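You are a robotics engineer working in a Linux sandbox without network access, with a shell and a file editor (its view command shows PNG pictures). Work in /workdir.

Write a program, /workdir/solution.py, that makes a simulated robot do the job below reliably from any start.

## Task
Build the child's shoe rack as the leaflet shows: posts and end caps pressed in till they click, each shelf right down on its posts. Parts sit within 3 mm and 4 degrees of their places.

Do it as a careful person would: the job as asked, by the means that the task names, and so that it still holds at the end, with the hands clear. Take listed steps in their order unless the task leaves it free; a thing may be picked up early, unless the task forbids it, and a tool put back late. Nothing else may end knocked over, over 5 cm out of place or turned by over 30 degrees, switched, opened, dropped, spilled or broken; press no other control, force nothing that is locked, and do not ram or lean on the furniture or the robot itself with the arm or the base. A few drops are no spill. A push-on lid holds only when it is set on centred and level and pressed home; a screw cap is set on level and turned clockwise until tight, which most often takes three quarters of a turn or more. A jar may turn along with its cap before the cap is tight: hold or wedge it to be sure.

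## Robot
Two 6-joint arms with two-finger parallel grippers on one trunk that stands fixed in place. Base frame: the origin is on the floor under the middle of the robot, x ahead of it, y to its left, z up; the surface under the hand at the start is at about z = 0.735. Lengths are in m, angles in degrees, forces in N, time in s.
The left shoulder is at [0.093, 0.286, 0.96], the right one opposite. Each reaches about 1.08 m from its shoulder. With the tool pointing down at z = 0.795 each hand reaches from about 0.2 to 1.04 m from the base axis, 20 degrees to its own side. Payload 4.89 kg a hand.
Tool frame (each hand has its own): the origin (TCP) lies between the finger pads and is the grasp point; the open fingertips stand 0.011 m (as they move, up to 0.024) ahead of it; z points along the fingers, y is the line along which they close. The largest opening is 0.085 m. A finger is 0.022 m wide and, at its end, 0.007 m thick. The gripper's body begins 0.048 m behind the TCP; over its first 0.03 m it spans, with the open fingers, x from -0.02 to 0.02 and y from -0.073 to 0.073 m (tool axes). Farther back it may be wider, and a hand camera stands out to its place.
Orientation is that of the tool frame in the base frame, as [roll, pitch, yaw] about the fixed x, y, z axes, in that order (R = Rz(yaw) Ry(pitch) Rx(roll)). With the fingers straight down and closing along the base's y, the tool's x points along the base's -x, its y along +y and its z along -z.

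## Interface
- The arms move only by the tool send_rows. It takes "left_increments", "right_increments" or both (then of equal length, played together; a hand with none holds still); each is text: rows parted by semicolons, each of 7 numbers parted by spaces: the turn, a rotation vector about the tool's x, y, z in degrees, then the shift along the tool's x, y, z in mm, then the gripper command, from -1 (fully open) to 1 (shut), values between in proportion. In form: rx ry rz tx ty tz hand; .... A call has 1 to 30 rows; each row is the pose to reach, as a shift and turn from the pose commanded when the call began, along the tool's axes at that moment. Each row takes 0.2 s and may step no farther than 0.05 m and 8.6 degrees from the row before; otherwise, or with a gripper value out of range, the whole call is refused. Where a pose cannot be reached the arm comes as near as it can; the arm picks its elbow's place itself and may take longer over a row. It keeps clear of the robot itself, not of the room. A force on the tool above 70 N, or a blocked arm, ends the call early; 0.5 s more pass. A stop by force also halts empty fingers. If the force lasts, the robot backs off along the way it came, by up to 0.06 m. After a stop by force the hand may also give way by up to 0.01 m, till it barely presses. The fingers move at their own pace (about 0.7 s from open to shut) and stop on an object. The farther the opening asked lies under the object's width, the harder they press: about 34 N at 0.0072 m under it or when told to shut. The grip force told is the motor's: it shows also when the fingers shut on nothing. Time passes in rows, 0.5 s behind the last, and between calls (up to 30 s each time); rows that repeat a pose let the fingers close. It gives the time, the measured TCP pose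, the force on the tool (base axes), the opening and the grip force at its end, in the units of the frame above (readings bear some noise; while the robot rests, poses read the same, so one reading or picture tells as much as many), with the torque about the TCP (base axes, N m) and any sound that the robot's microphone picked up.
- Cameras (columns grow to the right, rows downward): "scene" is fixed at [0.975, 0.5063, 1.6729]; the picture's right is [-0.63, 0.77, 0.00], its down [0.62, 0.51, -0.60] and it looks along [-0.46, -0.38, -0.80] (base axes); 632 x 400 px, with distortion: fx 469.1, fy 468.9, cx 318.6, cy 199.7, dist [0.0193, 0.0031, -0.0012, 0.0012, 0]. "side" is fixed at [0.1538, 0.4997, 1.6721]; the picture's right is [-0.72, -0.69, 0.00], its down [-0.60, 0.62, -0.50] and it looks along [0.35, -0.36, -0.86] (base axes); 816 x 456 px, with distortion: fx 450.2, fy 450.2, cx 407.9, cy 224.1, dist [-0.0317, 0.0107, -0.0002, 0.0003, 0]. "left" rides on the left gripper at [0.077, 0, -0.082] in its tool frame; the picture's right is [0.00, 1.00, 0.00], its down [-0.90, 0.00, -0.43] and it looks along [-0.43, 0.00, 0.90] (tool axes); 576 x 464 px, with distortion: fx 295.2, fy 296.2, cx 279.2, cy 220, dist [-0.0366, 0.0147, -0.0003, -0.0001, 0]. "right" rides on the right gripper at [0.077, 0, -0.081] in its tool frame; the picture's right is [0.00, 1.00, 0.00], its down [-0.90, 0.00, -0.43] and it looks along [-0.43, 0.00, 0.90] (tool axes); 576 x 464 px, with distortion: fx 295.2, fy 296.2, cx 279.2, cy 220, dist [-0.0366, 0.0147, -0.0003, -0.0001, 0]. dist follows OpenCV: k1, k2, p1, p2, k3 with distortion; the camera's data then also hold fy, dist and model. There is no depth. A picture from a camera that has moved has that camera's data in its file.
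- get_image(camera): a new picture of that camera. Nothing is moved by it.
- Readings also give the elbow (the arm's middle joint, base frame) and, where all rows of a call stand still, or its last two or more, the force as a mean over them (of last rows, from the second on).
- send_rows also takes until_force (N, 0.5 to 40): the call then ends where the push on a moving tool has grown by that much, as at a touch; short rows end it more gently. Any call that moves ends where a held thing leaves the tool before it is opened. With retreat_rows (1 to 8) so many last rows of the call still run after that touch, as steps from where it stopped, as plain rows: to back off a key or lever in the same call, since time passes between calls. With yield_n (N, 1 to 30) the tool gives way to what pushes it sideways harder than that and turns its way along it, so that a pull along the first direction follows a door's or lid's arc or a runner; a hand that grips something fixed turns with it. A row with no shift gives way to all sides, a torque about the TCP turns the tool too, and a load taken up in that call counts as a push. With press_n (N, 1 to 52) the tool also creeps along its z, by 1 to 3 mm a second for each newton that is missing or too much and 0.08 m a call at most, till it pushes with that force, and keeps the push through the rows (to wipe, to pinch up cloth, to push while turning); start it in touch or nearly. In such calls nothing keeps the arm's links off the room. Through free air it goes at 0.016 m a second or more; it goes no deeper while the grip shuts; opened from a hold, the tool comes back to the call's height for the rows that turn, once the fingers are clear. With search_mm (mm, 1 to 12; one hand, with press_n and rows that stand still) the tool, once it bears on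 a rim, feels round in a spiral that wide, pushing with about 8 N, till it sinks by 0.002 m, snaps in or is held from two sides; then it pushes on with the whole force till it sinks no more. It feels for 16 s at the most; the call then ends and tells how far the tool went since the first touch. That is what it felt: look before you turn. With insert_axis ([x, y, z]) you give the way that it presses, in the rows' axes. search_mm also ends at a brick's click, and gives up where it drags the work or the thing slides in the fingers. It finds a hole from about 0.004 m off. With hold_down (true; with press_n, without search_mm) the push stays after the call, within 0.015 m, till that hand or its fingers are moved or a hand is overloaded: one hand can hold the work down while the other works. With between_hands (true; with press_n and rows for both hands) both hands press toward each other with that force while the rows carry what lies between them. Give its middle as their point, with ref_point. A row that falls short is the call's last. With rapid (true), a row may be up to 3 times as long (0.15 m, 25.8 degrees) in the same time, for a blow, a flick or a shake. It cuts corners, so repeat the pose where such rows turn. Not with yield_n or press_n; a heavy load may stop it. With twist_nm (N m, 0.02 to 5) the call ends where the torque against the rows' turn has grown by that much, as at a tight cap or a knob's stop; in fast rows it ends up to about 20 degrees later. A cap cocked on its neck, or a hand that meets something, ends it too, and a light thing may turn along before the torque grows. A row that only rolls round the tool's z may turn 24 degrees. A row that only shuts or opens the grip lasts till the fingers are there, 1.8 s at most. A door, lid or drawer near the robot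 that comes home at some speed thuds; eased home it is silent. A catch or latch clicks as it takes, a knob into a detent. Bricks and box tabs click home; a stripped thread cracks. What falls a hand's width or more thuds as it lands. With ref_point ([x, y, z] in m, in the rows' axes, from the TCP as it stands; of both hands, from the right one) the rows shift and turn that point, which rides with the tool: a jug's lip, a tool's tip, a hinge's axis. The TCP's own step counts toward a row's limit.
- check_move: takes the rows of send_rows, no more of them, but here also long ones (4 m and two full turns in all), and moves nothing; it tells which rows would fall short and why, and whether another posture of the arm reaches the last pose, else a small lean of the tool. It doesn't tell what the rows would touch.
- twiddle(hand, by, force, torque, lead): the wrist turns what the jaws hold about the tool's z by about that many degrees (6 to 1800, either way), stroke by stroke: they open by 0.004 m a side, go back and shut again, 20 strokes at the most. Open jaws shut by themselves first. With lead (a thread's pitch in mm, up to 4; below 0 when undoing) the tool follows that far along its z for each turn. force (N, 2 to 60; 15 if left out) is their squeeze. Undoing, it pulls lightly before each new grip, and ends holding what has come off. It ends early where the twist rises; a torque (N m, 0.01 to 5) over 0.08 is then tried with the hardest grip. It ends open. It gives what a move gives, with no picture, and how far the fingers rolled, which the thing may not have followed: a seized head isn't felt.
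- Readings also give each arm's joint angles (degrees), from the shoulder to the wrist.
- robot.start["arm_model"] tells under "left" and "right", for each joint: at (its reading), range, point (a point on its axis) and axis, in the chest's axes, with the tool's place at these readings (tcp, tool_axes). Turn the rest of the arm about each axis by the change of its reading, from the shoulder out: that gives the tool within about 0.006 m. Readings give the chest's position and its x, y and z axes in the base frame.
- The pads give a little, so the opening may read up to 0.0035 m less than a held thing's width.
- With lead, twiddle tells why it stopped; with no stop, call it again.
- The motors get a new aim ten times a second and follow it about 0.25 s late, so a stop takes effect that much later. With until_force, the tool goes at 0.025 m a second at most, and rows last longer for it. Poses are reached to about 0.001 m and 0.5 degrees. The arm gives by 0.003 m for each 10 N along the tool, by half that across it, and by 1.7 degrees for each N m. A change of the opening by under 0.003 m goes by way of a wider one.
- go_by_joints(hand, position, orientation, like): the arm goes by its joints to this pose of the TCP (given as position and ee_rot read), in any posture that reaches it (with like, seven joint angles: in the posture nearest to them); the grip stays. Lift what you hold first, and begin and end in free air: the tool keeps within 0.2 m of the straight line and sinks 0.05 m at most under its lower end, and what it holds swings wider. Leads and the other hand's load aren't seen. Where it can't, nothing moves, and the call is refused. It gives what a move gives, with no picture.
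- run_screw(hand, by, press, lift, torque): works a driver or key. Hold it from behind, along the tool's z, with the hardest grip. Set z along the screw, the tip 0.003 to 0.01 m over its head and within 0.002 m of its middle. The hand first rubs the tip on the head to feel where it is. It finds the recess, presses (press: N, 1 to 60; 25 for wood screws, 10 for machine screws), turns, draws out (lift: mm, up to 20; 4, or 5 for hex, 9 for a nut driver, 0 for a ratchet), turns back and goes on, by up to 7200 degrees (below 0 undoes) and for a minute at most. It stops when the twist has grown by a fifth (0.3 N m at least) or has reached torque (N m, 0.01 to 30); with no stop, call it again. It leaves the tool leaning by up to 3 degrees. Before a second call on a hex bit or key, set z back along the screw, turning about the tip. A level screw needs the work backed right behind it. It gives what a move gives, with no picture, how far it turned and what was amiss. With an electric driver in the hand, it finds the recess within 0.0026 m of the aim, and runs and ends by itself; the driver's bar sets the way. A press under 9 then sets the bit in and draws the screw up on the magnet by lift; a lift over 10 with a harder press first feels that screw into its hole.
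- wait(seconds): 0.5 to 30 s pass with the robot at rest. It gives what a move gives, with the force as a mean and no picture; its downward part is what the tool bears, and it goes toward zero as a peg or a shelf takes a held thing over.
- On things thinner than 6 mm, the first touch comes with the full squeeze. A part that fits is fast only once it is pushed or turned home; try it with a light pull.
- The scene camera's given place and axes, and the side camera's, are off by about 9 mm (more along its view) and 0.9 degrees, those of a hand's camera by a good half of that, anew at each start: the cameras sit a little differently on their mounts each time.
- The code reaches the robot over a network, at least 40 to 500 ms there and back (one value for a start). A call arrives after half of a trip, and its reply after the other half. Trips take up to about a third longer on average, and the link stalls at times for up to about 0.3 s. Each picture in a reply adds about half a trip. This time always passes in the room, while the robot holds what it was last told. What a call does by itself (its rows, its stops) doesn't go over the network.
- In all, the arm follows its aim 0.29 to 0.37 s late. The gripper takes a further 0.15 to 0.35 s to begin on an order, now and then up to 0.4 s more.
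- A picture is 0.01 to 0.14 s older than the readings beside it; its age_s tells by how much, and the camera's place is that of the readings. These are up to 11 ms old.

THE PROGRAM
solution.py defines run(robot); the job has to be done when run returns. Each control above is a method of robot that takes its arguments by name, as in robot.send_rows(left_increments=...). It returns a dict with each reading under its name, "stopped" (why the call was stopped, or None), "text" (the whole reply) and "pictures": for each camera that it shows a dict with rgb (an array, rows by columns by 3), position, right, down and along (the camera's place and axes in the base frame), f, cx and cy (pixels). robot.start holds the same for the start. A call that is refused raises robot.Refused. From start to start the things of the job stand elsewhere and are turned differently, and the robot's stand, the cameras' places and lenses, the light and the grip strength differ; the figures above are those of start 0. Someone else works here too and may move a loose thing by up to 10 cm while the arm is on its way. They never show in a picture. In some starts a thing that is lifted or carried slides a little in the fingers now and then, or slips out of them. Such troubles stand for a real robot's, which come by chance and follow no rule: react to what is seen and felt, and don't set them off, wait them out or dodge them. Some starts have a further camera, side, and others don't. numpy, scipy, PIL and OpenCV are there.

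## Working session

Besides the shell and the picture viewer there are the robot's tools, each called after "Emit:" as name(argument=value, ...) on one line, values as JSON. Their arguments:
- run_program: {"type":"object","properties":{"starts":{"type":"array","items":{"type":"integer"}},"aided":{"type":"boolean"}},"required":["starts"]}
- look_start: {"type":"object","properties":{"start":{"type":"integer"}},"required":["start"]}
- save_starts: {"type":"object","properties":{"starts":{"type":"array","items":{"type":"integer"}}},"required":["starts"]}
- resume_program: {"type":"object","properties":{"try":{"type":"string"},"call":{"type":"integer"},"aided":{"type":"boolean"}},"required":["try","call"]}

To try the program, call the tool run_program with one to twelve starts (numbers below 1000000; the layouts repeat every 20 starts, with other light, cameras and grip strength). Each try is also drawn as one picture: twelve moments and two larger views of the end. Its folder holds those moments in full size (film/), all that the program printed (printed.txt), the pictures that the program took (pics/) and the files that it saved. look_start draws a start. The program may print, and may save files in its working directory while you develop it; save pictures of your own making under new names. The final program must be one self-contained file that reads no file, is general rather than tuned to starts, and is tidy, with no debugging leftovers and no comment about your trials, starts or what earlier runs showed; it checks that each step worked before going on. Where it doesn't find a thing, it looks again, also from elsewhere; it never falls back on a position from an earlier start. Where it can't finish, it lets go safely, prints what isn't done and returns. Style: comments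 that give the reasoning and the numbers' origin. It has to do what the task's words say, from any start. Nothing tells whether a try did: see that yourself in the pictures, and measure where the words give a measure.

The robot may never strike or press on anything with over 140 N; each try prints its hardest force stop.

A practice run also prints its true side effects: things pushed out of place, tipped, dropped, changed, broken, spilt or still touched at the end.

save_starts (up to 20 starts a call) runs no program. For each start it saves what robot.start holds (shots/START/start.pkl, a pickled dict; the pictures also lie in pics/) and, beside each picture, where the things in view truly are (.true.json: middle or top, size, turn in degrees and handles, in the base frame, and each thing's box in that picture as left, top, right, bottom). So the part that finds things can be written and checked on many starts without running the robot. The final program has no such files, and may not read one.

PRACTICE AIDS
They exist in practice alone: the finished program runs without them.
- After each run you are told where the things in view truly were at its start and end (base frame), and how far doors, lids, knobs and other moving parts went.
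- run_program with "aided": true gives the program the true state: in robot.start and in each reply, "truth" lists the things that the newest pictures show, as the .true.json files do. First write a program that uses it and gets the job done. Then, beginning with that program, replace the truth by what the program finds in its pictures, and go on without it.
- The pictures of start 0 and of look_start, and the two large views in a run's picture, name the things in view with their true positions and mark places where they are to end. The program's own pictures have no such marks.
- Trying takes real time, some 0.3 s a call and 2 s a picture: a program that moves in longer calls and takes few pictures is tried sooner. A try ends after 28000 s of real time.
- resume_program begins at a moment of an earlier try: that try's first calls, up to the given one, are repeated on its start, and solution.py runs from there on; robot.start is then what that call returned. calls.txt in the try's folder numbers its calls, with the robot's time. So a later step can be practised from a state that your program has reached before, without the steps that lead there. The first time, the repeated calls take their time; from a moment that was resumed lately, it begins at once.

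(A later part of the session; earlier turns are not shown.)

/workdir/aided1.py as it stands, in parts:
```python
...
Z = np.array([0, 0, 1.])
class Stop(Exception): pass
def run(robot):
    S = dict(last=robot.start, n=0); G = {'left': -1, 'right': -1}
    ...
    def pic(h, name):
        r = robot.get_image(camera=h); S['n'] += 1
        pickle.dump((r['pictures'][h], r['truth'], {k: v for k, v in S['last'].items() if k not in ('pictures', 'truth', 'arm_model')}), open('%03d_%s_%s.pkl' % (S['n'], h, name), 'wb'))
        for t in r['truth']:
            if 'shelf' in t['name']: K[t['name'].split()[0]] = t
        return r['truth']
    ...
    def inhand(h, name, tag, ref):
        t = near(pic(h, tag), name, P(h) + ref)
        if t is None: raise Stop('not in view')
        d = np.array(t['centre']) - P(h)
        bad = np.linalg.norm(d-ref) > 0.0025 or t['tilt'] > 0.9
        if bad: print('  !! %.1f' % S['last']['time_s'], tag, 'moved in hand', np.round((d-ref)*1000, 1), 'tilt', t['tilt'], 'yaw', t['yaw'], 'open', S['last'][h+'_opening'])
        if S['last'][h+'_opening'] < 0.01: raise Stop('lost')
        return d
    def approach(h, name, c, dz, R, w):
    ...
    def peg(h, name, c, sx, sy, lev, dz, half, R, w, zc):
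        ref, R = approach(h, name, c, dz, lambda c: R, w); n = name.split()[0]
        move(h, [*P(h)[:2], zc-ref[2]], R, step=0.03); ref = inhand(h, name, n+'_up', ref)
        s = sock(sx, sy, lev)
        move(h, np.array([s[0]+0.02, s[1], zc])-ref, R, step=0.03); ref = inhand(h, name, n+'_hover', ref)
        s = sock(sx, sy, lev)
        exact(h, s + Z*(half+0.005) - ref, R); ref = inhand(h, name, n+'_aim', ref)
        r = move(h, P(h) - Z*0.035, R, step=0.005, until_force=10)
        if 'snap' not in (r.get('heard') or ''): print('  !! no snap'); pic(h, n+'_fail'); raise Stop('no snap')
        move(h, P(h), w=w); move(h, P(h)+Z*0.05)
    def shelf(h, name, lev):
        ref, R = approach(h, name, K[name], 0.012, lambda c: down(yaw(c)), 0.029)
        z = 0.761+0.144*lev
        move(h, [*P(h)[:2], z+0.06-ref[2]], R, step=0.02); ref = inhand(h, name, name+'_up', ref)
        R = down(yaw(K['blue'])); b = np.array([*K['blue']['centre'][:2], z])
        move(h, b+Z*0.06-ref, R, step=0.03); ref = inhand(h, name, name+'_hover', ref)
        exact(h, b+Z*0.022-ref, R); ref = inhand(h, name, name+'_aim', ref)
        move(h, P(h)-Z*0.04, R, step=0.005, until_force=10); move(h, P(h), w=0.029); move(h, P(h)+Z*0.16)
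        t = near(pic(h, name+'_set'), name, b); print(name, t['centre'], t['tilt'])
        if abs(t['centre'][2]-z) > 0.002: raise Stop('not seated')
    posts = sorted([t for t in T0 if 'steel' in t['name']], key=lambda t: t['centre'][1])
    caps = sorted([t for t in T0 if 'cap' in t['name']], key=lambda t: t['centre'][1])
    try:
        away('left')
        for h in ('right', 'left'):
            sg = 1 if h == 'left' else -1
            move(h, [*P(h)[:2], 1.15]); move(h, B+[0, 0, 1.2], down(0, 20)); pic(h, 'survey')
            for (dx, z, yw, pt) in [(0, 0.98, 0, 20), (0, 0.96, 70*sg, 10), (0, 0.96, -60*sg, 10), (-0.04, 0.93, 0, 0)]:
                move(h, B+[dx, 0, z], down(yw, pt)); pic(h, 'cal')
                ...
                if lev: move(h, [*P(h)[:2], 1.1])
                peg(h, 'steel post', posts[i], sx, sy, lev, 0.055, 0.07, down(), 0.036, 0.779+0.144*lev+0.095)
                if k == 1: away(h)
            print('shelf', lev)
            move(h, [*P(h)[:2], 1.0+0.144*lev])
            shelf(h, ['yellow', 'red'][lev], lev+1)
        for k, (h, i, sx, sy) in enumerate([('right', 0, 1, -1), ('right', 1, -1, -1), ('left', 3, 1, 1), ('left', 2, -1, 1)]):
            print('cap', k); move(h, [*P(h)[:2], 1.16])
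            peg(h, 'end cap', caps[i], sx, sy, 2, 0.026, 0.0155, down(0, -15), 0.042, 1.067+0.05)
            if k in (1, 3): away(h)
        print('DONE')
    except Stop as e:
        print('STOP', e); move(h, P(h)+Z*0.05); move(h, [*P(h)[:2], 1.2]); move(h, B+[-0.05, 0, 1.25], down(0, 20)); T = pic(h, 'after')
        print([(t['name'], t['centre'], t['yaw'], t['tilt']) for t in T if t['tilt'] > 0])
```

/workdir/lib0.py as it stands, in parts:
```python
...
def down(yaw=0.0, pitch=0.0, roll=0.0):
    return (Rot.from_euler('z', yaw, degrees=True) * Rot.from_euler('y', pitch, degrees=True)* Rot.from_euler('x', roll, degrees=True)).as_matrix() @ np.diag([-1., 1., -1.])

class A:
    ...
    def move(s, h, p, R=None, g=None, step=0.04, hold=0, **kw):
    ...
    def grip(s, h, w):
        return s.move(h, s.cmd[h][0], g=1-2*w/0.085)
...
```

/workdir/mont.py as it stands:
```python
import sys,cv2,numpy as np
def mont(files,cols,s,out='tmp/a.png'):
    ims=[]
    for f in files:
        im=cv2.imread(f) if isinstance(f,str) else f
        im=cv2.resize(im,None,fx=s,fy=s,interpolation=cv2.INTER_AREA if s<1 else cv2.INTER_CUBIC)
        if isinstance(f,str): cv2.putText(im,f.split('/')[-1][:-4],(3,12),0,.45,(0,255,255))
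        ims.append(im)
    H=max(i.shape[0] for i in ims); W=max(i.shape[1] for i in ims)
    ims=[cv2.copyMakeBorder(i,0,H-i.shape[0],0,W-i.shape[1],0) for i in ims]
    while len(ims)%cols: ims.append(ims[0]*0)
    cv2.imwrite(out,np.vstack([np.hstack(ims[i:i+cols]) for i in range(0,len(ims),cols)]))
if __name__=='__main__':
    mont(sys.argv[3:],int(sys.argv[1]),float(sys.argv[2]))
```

Emit:
resume_program(try="006_start6", call=287)

```text
start 6: the program ran to its end; ended at 357 s after 12 calls; force stops 0; side effects: rack cap1 is still touched; picture: runs/008_start6/film.png
truly, at the start (base frame, m): blue rack shelf middle [0.552, 0.087, 0.761], turned -91.0 degrees; yellow rack shelf middle [0.453, 0.392, 0.761], turned -91.0 degrees; red rack shelf middle [0.441, -0.213, 0.761], turned -91.0 degrees; steel post middle [0.632, 0.449, 0.817], turned -91.0 degrees; steel post middle [0.631, 0.397, 0.817], turned -91.0 degrees; steel post middle [0.63, 0.345, 0.817], turned -91.0 degrees; steel post middle [0.629, 0.293, 0.817], turned -91.0 degrees; steel post middle [0.621, -0.121, 0.817], turned -91.0 degrees; steel post middle [0.62, -0.173, 0.817], turned -91.0 degrees; steel post middle [0.619, -0.225, 0.817], turned -91.0 degrees; steel post middle [0.618, -0.277, 0.817], turned -91.0 degrees; end cap middle [0.383, 0.227, 0.758], turned -24.0 degrees; end cap middle [0.378, 0.121, 0.758], turned -91.0 degrees; end cap middle [0.376, 0.061, 0.758], turned -91.0 degrees; end cap middle [0.375, 0.001, 0.758], turned -91.0 degrees; post block middle [0.631, 0.371, 0.754], turned -91.0 degrees
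truly, at the end (base frame, m): blue rack shelf middle [0.552, 0.087, 0.761], turned -91.0 degrees; yellow rack shelf middle [0.552, 0.087, 0.905], turned -91.0 degrees; red rack shelf middle [0.552, 0.086, 1.049], turned -91.0 degrees; steel post middle [0.458, 0.209, 0.977], turned -100.0 degrees; steel post middle [0.65, 0.206, 0.977], turned -92.0 degrees; steel post middle [0.458, 0.21, 0.833], turned -91.0 degrees; steel post middle [0.65, 0.206, 0.833], turned -91.0 degrees; steel post middle [0.646, -0.036, 0.833], turned -92.0 degrees; steel post middle [0.454, -0.032, 0.833], turned -91.0 degrees; steel post middle [0.646, -0.036, 0.977], turned -92.0 degrees; steel post middle [0.454, -0.032, 0.977], turned -103.0 degrees; end cap middle [0.65, 0.206, 1.067], turned -24.0 degrees; end cap middle [0.458, 0.209, 1.068], turned -91.0 degrees; end cap middle [0.454, -0.033, 1.067], turned -91.0 degrees; end cap middle [0.646, -0.036, 1.067], turned -91.0 degrees; beige work board middle [0.497, 0.089, 0.739], turned -91.0 degrees
342.3 l [0.459  0.2088 1.1035] F [-0.2, -0.2, -0.7] T [0.04, 0.01, -0.03] open 0.0279 40.2    [-0.44, 0.88, 1.27]
343.7 l [0.4589 0.2091 1.102 ] F [0.7, 0.4, 0.2] T [0.01, 0.01, -0.03] open 0.0279 40.2    [-0.51, 0.58, -0.03]
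345.0 l [0.4589 0.209  1.1012] F [-0.2, 0.7, 0.4] T [0.02, 0.0, -0.02] open 0.0279 39.5    [-0.07, 0.01, 0.16]
346.4 l [0.4591 0.209  1.0992] F [0.0, 0.6, -0.3] T [0.02, -0.01, -0.02] open 0.0279 39.3    [0.06, 0.03, -0.13]
347.7 l [0.459  0.209  1.0983] F [0.1, -0.7, -0.3] T [-0.02, -0.02, -0.01] open 0.0279 40.1    [0.23, 0.18, 0.01]
349.1 l [0.4584 0.2085 1.0967] F [-0.1, -0.3, -0.6] T [-0.02, -0.02, 0.01] open 0.0279 39.8    [0.13, 0.49, -0.03]
350.5 l [0.4584 0.2086 1.0949] F [0.0, 0.3, -0.3] T [0.0, 0.01, 0.0] open 0.0279 39.8    [0.15, -0.1, 0.0]
351.8 l [0.4588 0.2088 1.094 ] F [0.4, -0.1, -0.3] T [0.01, -0.01, -0.02] open 0.0279 39.4    [-0.03, 0.05, -0.21]
353.2 l [0.4584 0.2087 1.0929] F [0.4, -0.3, 2.3] T [-0.03, -0.05, -0.04] open 0.0279 39.7    [-0.16, 0.37, 1.04]
354.6 l [0.4583 0.2087 1.0927] F [0.3, 0.4, 4.2] T [0.0, 0.0, 0.02] open 0.0279 40.0    [-0.34, 0.23, 4.47]
355.9 l [0.4583 0.2087 1.0926] F [0.4, 0.8, 7.0] T [-0.02, 0.01, 0.03] open 0.0279 39.9    [-0.24, -0.01, 6.92]
357.2 l [0.4583 0.2086 1.0925] F [1.7, 1.0, 8.4] T [-0.01, -0.01, 0.01] open 0.0279 39.8    [-0.09, 0.28, 8.98]
```

Emit:
resume_program(try="006_start2", call=294)

```text
start 2: the program ran to its end; ended at 394 s after 8 calls; force stops 0; side effects: rack high is still touched; rack cap1 is still touched; picture: runs/009_start2/film.png
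truly, at the start (base frame, m): blue rack shelf middle [0.602, -0.008, 0.761], turned -90.0 degrees; yellow rack shelf middle [0.497, 0.295, 0.761], turned -90.0 degrees; red rack shelf middle [0.504, -0.345, 0.761], turned 93.0 degrees; steel post middle [0.675, 0.355, 0.817], turned -90.0 degrees; steel post middle [0.675, 0.303, 0.817], turned -90.0 degrees; steel post middle [0.675, 0.251, 0.817], turned -90.0 degrees; steel post middle [0.675, 0.199, 0.817], turned -90.0 degrees; steel post middle [0.675, -0.215, 0.817], turned -90.0 degrees; steel post middle [0.675, -0.267, 0.817], turned -90.0 degrees; steel post middle [0.675, -0.319, 0.817], turned -90.0 degrees; steel post middle [0.675, -0.371, 0.817], turned -90.0 degrees; end cap middle [0.405, 0.126, 0.758], turned -62.0 degrees; end cap middle [0.427, 0.022, 0.758], turned -90.0 degrees; end cap middle [0.408, -0.029, 0.758], turned -45.0 degrees; end cap middle [0.399, -0.132, 0.758], turned 82.0 degrees; post block middle [0.675, 0.277, 0.754], turned -90.0 degrees
truly, at the end (base frame, m): blue rack shelf middle [0.602, -0.008, 0.761], turned -90.0 degrees; yellow rack shelf middle [0.602, -0.008, 0.905], turned -90.0 degrees; red rack shelf middle [0.602, -0.008, 1.049], turned 90.0 degrees; steel post middle [0.506, 0.113, 0.977], turned -90.0 degrees; steel post middle [0.698, 0.113, 0.977], turned -90.0 degrees; steel post middle [0.505, 0.113, 0.833], turned -90.0 degrees; steel post middle [0.697, 0.113, 0.833], turned -90.0 degrees; steel post middle [0.698, -0.128, 0.833], turned -90.0 degrees; steel post middle [0.506, -0.129, 0.833], turned -90.0 degrees; steel post middle [0.698, -0.129, 0.977], turned -90.0 degrees; steel post middle [0.506, -0.129, 0.977], turned -90.0 degrees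; end cap middle [0.698, 0.113, 1.067], turned -62.0 degrees; end cap middle [0.507, 0.113, 1.066], turned -90.0 degrees; end cap middle [0.506, -0.129, 1.067], turned -45.0 degrees; end cap middle [0.698, -0.129, 1.067], turned 82.0 degrees; beige work board middle [0.547, -0.008, 0.739], turned -90.0 degrees
383.7 l [0.5056 0.1132 1.0908] F [-0.4, 0.1, 1.7] T [0.04, 0.01, 0.03] open 0.0279 35.6    [-0.14, -0.24, 2.58]
385.1 l [0.5055 0.1132 1.0907] F [-0.2, 0.2, 5.0] T [0.03, -0.01, 0.01] open 0.0279 36.1    [-0.11, -0.16, 4.82]
386.5 l [0.5058 0.1135 1.0906] F [-1.2, -1.3, 8.0] T [-0.01, 0.03, 0.01] open 0.0279 35.3    [-1.19, -0.47, 8.88]
387.9 l [0.5058 0.1136 1.0904] F [-2.1, -1.1, 11.9] T [0.0, 0.05, 0.01] open 0.0279 36.1    [-1.35, -0.87, 12.87]
389.4 l [0.5056 0.1134 1.0903] F [-0.6, 1.1, 15.1] T [-0.01, 0.01, -0.02] open 0.0279 35.5    [-1.03, -0.15, 14.75]
390.8 l [0.5056 0.1133 1.0902] F [-0.7, 0.2, 17.0] T [0.04, -0.01, -0.01] open 0.0279 35.7    [-0.42, 0.41, 17.2]
392.2 l [0.5058 0.1136 1.0901] F [-1.5, -0.6, 20.0] T [-0.01, 0.02, 0.02] open 0.0279 35.6    [-1.2, -0.63, 19.73]
393.7 l [0.5056 0.1134 1.09  ] F [-0.3, 1.0, 21.8] T [0.02, 0.0, -0.01] open 0.0279 35.6    [-0.58, 0.49, 21.98]
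```

```bash
cd /workdir; cat lib0.py > solution.py; cat >> solution.py <<'EOF'

def run(robot):
    a = A(robot)
    h = 'left' if robot.start['left_opening'] < 0.05 else 'right'
    a.g[h] = 1
    p = a.cmd[h][0].copy(); R = a.cmd[h][1]
    if p[2] > 1.1:
        p[2] = 1.094
        a.move(h, p, R, step=0.002)
        for k in range(14):
            p = p - [0, 0, 0.0015]
            r = a.move(h, p, R, hold=2); a.cmd[h] = (p, R)
            if r.get('heard') or r[h+'_force'][2] > 25: break
    else:
        a.grip(h, 0.04)
        a.move(h, p + [0, 0, 0.03]); a.move(h, [0.506, 0.113, 1.115], down(), g=1)
        p = np.array([0.506, 0.113, 1.108]); a.move(h, p, step=0.002)
        for k in range(16):
            p = p - [0, 0, 0.0015]
            r = a.move(h, p, down(), hold=2); a.cmd[h] = (p, down())
            if r.get('heard') or r[h+'_force'][2] > 35: break
EOF
```

```text
(no output)
```

Emit:
resume_program(try="006_start4", call=252)

```text
start 4: the program ran to its end; ended at 307 s after 6 calls; force stops 0; side effects: rack cap3 is still touched; picture: runs/010_start4/film.png
truly, at the start (base frame, m): blue rack shelf middle [0.594, 0.053, 0.761], turned 87.0 degrees; yellow rack shelf middle [0.497, 0.345, 0.761], turned -90.0 degrees; red rack shelf middle [0.497, -0.261, 0.761], turned -90.0 degrees; steel post middle [0.675, 0.405, 0.817], turned -90.0 degrees; steel post middle [0.675, 0.353, 0.817], turned -90.0 degrees; steel post middle [0.675, 0.301, 0.817], turned -90.0 degrees; steel post middle [0.675, 0.249, 0.817], turned -90.0 degrees; steel post middle [0.675, -0.165, 0.817], turned -90.0 degrees; steel post middle [0.675, -0.217, 0.817], turned -90.0 degrees; steel post middle [0.675, -0.269, 0.817], turned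 -90.0 degrees; steel post middle [0.675, -0.321, 0.817], turned -90.0 degrees; end cap middle [0.416, 0.164, 0.758], turned 168.0 degrees; end cap middle [0.427, 0.072, 0.758], turned -90.0 degrees; end cap middle [0.427, 0.012, 0.758], turned -90.0 degrees; end cap middle [0.427, -0.048, 0.758], turned -90.0 degrees; beige work board middle [0.547, 0.042, 0.739], turned -90.0 degrees
truly, at the end (base frame, m): blue rack shelf middle [0.595, 0.053, 0.761], turned 87.0 degrees; yellow rack shelf middle [0.595, 0.053, 0.905], turned -93.0 degrees; red rack shelf middle [0.594, 0.053, 1.049], turned -93.0 degrees; steel post middle [0.505, 0.179, 0.977], turned -90.0 degrees; steel post middle [0.697, 0.169, 0.977], turned -90.0 degrees; steel post middle [0.505, 0.179, 0.833], turned -90.0 degrees; steel post middle [0.697, 0.169, 0.833], turned -90.0 degrees; steel post middle [0.684, -0.073, 0.833], turned -90.0 degrees; steel post middle [0.493, -0.063, 0.833], turned -90.0 degrees; steel post middle [0.684, -0.073, 0.977], turned -90.0 degrees; steel post middle [0.492, -0.063, 0.977], turned -90.0 degrees; end cap middle [0.416, 0.164, 0.758], turned 168.0 degrees; end cap middle [0.427, 0.072, 0.758], turned -90.0 degrees; end cap middle [0.427, 0.012, 0.758], turned -90.0 degrees; end cap middle [0.683, -0.073, 1.067], turned -90.0 degrees; rack leaflet middle [0.885, 0.004, 0.868], turned -76.0 degrees
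300.1 r [ 0.684  -0.0727  1.0959] F [-0.5, -0.2, 0.4] T [0.0, -0.03, 0.0] open 0.028 27.0    
301.5 r [ 0.6836 -0.0726  1.094 ] F [0.4, 0.5, 1.1] T [0.04, 0.03, -0.01] open 0.028 26.4    [0.04, 0.07, 0.06]
302.9 r [ 0.6836 -0.0725  1.0938] F [-0.5, 0.0, 3.2] T [-0.05, 0.03, 0.02] open 0.028 27.1    [0.1, -0.03, 3.03]
304.2 r [ 0.683  -0.0723  1.0938] F [0.9, -0.4, 4.9] T [0.01, -0.01, -0.04] open 0.028 26.9    [1.16, -0.34, 5.44]
305.6 r [ 0.6832 -0.0723  1.0937] F [1.2, 0.0, 7.1] T [-0.02, -0.01, -0.01] open 0.028 27.3    [0.41, -0.32, 7.0]
307.0 r [ 0.6831 -0.0727  1.0926] F [1.4, -1.9, 9.5] T [-0.12, -0.02, 0.0] open 0.028 26.4   snap [1.51, -1.73, 9.21]
```

Emit:
resume_program(try="006_start2", call=294)

```text
start 2: the program ran to its end; ended at 407 s after 17 calls; force stops 0; side effects: rack cap1 is still touched; picture: runs/011_start2/film.png
truly, at the start (base frame, m): blue rack shelf middle [0.602, -0.008, 0.761], turned -90.0 degrees; yellow rack shelf middle [0.497, 0.295, 0.761], turned -90.0 degrees; red rack shelf middle [0.504, -0.345, 0.761], turned 93.0 degrees; steel post middle [0.675, 0.355, 0.817], turned -90.0 degrees; steel post middle [0.675, 0.303, 0.817], turned -90.0 degrees; steel post middle [0.675, 0.251, 0.817], turned -90.0 degrees; steel post middle [0.675, 0.199, 0.817], turned -90.0 degrees; steel post middle [0.675, -0.215, 0.817], turned -90.0 degrees; steel post middle [0.675, -0.267, 0.817], turned -90.0 degrees; steel post middle [0.675, -0.319, 0.817], turned -90.0 degrees; steel post middle [0.675, -0.371, 0.817], turned -90.0 degrees; end cap middle [0.405, 0.126, 0.758], turned -62.0 degrees; end cap middle [0.427, 0.022, 0.758], turned -90.0 degrees; end cap middle [0.408, -0.029, 0.758], turned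 -45.0 degrees; end cap middle [0.399, -0.132, 0.758], turned 82.0 degrees; post block middle [0.675, 0.277, 0.754], turned -90.0 degrees
truly, at the end (base frame, m): blue rack shelf middle [0.602, -0.008, 0.761], turned -90.0 degrees; yellow rack shelf middle [0.602, -0.008, 0.905], turned -90.0 degrees; red rack shelf middle [0.603, -0.008, 1.049], turned 90.0 degrees; steel post middle [0.506, 0.113, 0.977], turned -90.0 degrees; steel post middle [0.698, 0.113, 0.977], turned -90.0 degrees; steel post middle [0.505, 0.113, 0.833], turned -90.0 degrees; steel post middle [0.697, 0.113, 0.833], turned -90.0 degrees; steel post middle [0.698, -0.129, 0.833], turned -90.0 degrees; steel post middle [0.506, -0.129, 0.833], turned -90.0 degrees; steel post middle [0.699, -0.129, 0.977], turned -90.0 degrees; steel post middle [0.507, -0.129, 0.977], turned -90.0 degrees; end cap middle [0.698, 0.113, 1.067], turned -62.0 degrees; end cap middle [0.507, 0.113, 1.066], turned -90.0 degrees; end cap middle [0.507, -0.129, 1.067], turned -44.0 degrees; end cap middle [0.699, -0.129, 1.067], turned 82.0 degrees; beige work board middle [0.547, -0.008, 0.739], turned -90.0 degrees
383.7 l [0.5057 0.1132 1.0909] F [-0.4, 0.1, -0.9] T [0.04, 0.01, 0.03] open 0.0403 0.1   snap [-0.1, -0.2, 0.3]
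384.7 l [0.5058 0.1135 1.1211] F [0.1, 0.4, -0.1] T [-0.03, 0.02, 0.02] open 0.0403 0.0    
386.6 l [0.5056 0.1135 1.1157] F [-0.6, -0.8, -0.2] T [0.03, 0.01, 0.02] open 0.0001 24.9    
388.2 l [0.5064 0.1143 1.1083] F [-0.4, -0.4, -0.2] T [-0.05, 0.02, -0.03] open 0.0001 24.9    
389.6 l [0.5065 0.1143 1.1073] F [-0.9, 0.3, -0.2] T [-0.01, 0.0, -0.01] open 0.0001 24.7    [-0.15, 0.03, 0.3]
391.0 l [0.5061 0.1136 1.1057] F [0.8, 1.5, 2.5] T [0.05, -0.02, -0.01] open 0.0001 25.6    [0.36, 0.91, 2.35]
392.4 l [0.5061 0.1136 1.1056] F [0.4, 0.7, 4.3] T [0.02, -0.01, -0.01] open 0.0001 26.1    [0.41, 0.46, 4.76]
393.9 l [0.5061 0.1136 1.1055] F [1.5, 0.8, 7.1] T [0.0, 0.02, 0.0] open 0.0001 26.1    [-0.06, 0.75, 7.49]
395.3 l [0.5061 0.1135 1.1055] F [0.2, 0.6, 9.4] T [0.0, 0.01, -0.01] open 0.0001 26.0    [-0.21, 0.87, 9.4]
396.7 l [0.5065 0.1139 1.1054] F [-1.4, -0.1, 13.9] T [-0.02, 0.0, -0.01] open 0.0001 25.8    [-1.06, 0.02, 14.09]
398.1 l [0.5061 0.114  1.1053] F [0.1, -1.1, 15.2] T [-0.02, 0.02, -0.03] open 0.0001 26.1    [0.25, -0.25, 16.22]
399.6 l [0.5063 0.1137 1.1052] F [-1.4, 0.2, 20.7] T [-0.03, 0.03, -0.04] open 0.0001 25.8    [-0.92, 0.62, 20.63]
401.0 l [0.5064 0.1136 1.1052] F [-1.8, 1.7, 23.8] T [0.02, 0.04, -0.01] open 0.0001 26.1    [-1.24, 1.32, 22.93]
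402.4 l [0.5063 0.1134 1.1054] F [-2.5, 2.4, 27.8] T [0.04, 0.01, 0.02] open 0.0001 25.7    [-2.11, 1.96, 27.81]
403.8 l [0.5063 0.1133 1.1054] F [-2.0, 1.9, 29.8] T [0.02, 0.03, 0.0] open 0.0001 25.8    [-2.36, 2.29, 29.45]
405.3 l [0.5061 0.1134 1.1053] F [-0.5, 1.4, 34.9] T [-0.02, 0.06, -0.02] open 0.0001 26.0    [-1.23, 0.92, 34.2]
406.7 l [0.5061 0.1134 1.1052] F [-1.7, 0.7, 38.6] T [0.0, 0.02, 0.0] open 0.0001 25.8    [-0.87, 1.04, 38.12]
```

```bash
cd /workdir
python3 - <<'EOF'
s=open('aided1.py').read()
s=s.replace("def run(robot):\n","def run(robot):\n    import builtins\n    LOG = open('log.txt', 'w')\n    def print(*a):\n        builtins.print(*a, file=LOG, flush=True)\n        if '!!' in str(a[0]) or a[0] in ('STOP', 'DONE') or isinstance(a[0], list): builtins.print(*a)\n")
s=s.replace("t['tilt'] > 0.9","t['tilt'] > 2.5").replace("np.linalg.norm(d-ref) > 0.0025 or","np.linalg.norm(d-ref) > (0.004 if 'grip' in tag else 0.0025) or")
s=s.replace("""        r = move(h, P(h) - Z*0.035, R, step=0.005, until_force=10)
        if 'snap' not in (r.get('heard') or ''): print('  !! no snap'); pic(h, n+'_fail'); raise Stop('no snap')
        move(h, P(h), w=w); move(h, P(h)+Z*0.05)
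""","""        seat = P(h) - Z*0.021; snap = False
        for k in range(3):
            r = move(h, [*P(h)[:2], seat[2]-0.012], R, step=0.003, until_force=12+3*k)
            snap = 'snap' in (r.get('heard') or '')
            if snap: break
        if not snap and P(h)[2] > seat[2]+0.005: pic(h, n+'_fail'); raise Stop('no snap')
        r = move(h, P(h), w=w); move(h, P(h)+Z*0.05)
        if not snap: print('  !! late snap', n, r.get('heard'))
""")
s=s.replace("dz, 0.0155","dz, 0.0155").replace("2, 0.026, 0.0155","2, 0.029, 0.0155")
s=s.replace("""        if S['last'][h+'_opening'] < 0.01: raise Stop('lost')
        return d""","""        if S['last'][h+'_opening'] < 0.01: raise Lost()
        return d""").replace("        if t is None: raise Stop('not in view')\n","        if t is None: print('  !! out of view', tag); raise Lost()\n")
s=s.replace("class Stop(Exception): pass","class Stop(Exception): pass\nclass Lost(Exception): pass")
s=s.replace("""    posts = sorted(""","""    def retry(f):
        def g(h, name, *a):
            for k in range(3):
                try: return f(h, name, *a)
                except Lost:
                    p = P(h); S['last'] = robot.wait(seconds=2)
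                    move(h, [*P(h)[:2], max(P(h)[2]+.02, 1.15)], w=0.085); move(h, [*(p[:2]*.7+B[:2]*.3), 1.2], down(0, 20)); T = pic(h, 'after')
                    print('  !! lost at', p, [(t['name'], t['centre'], t['yaw'], t['tilt']) for t in T if t['tilt'] > 2 or name == t['name'] and 'shelf' in name])
                    if name in K and K[name]['tilt'] < 2 and K[name]['centre'][2] < .765: continue
                    if name == 'end cap': return
                    raise Stop('lost')
        return g
    peg = retry(peg); shelf = retry(shelf)
    posts = sorted(""")
open('aided1.py','w').write(s)
EOF
cp aided1.py solution.py
```

```text
(no output)
```

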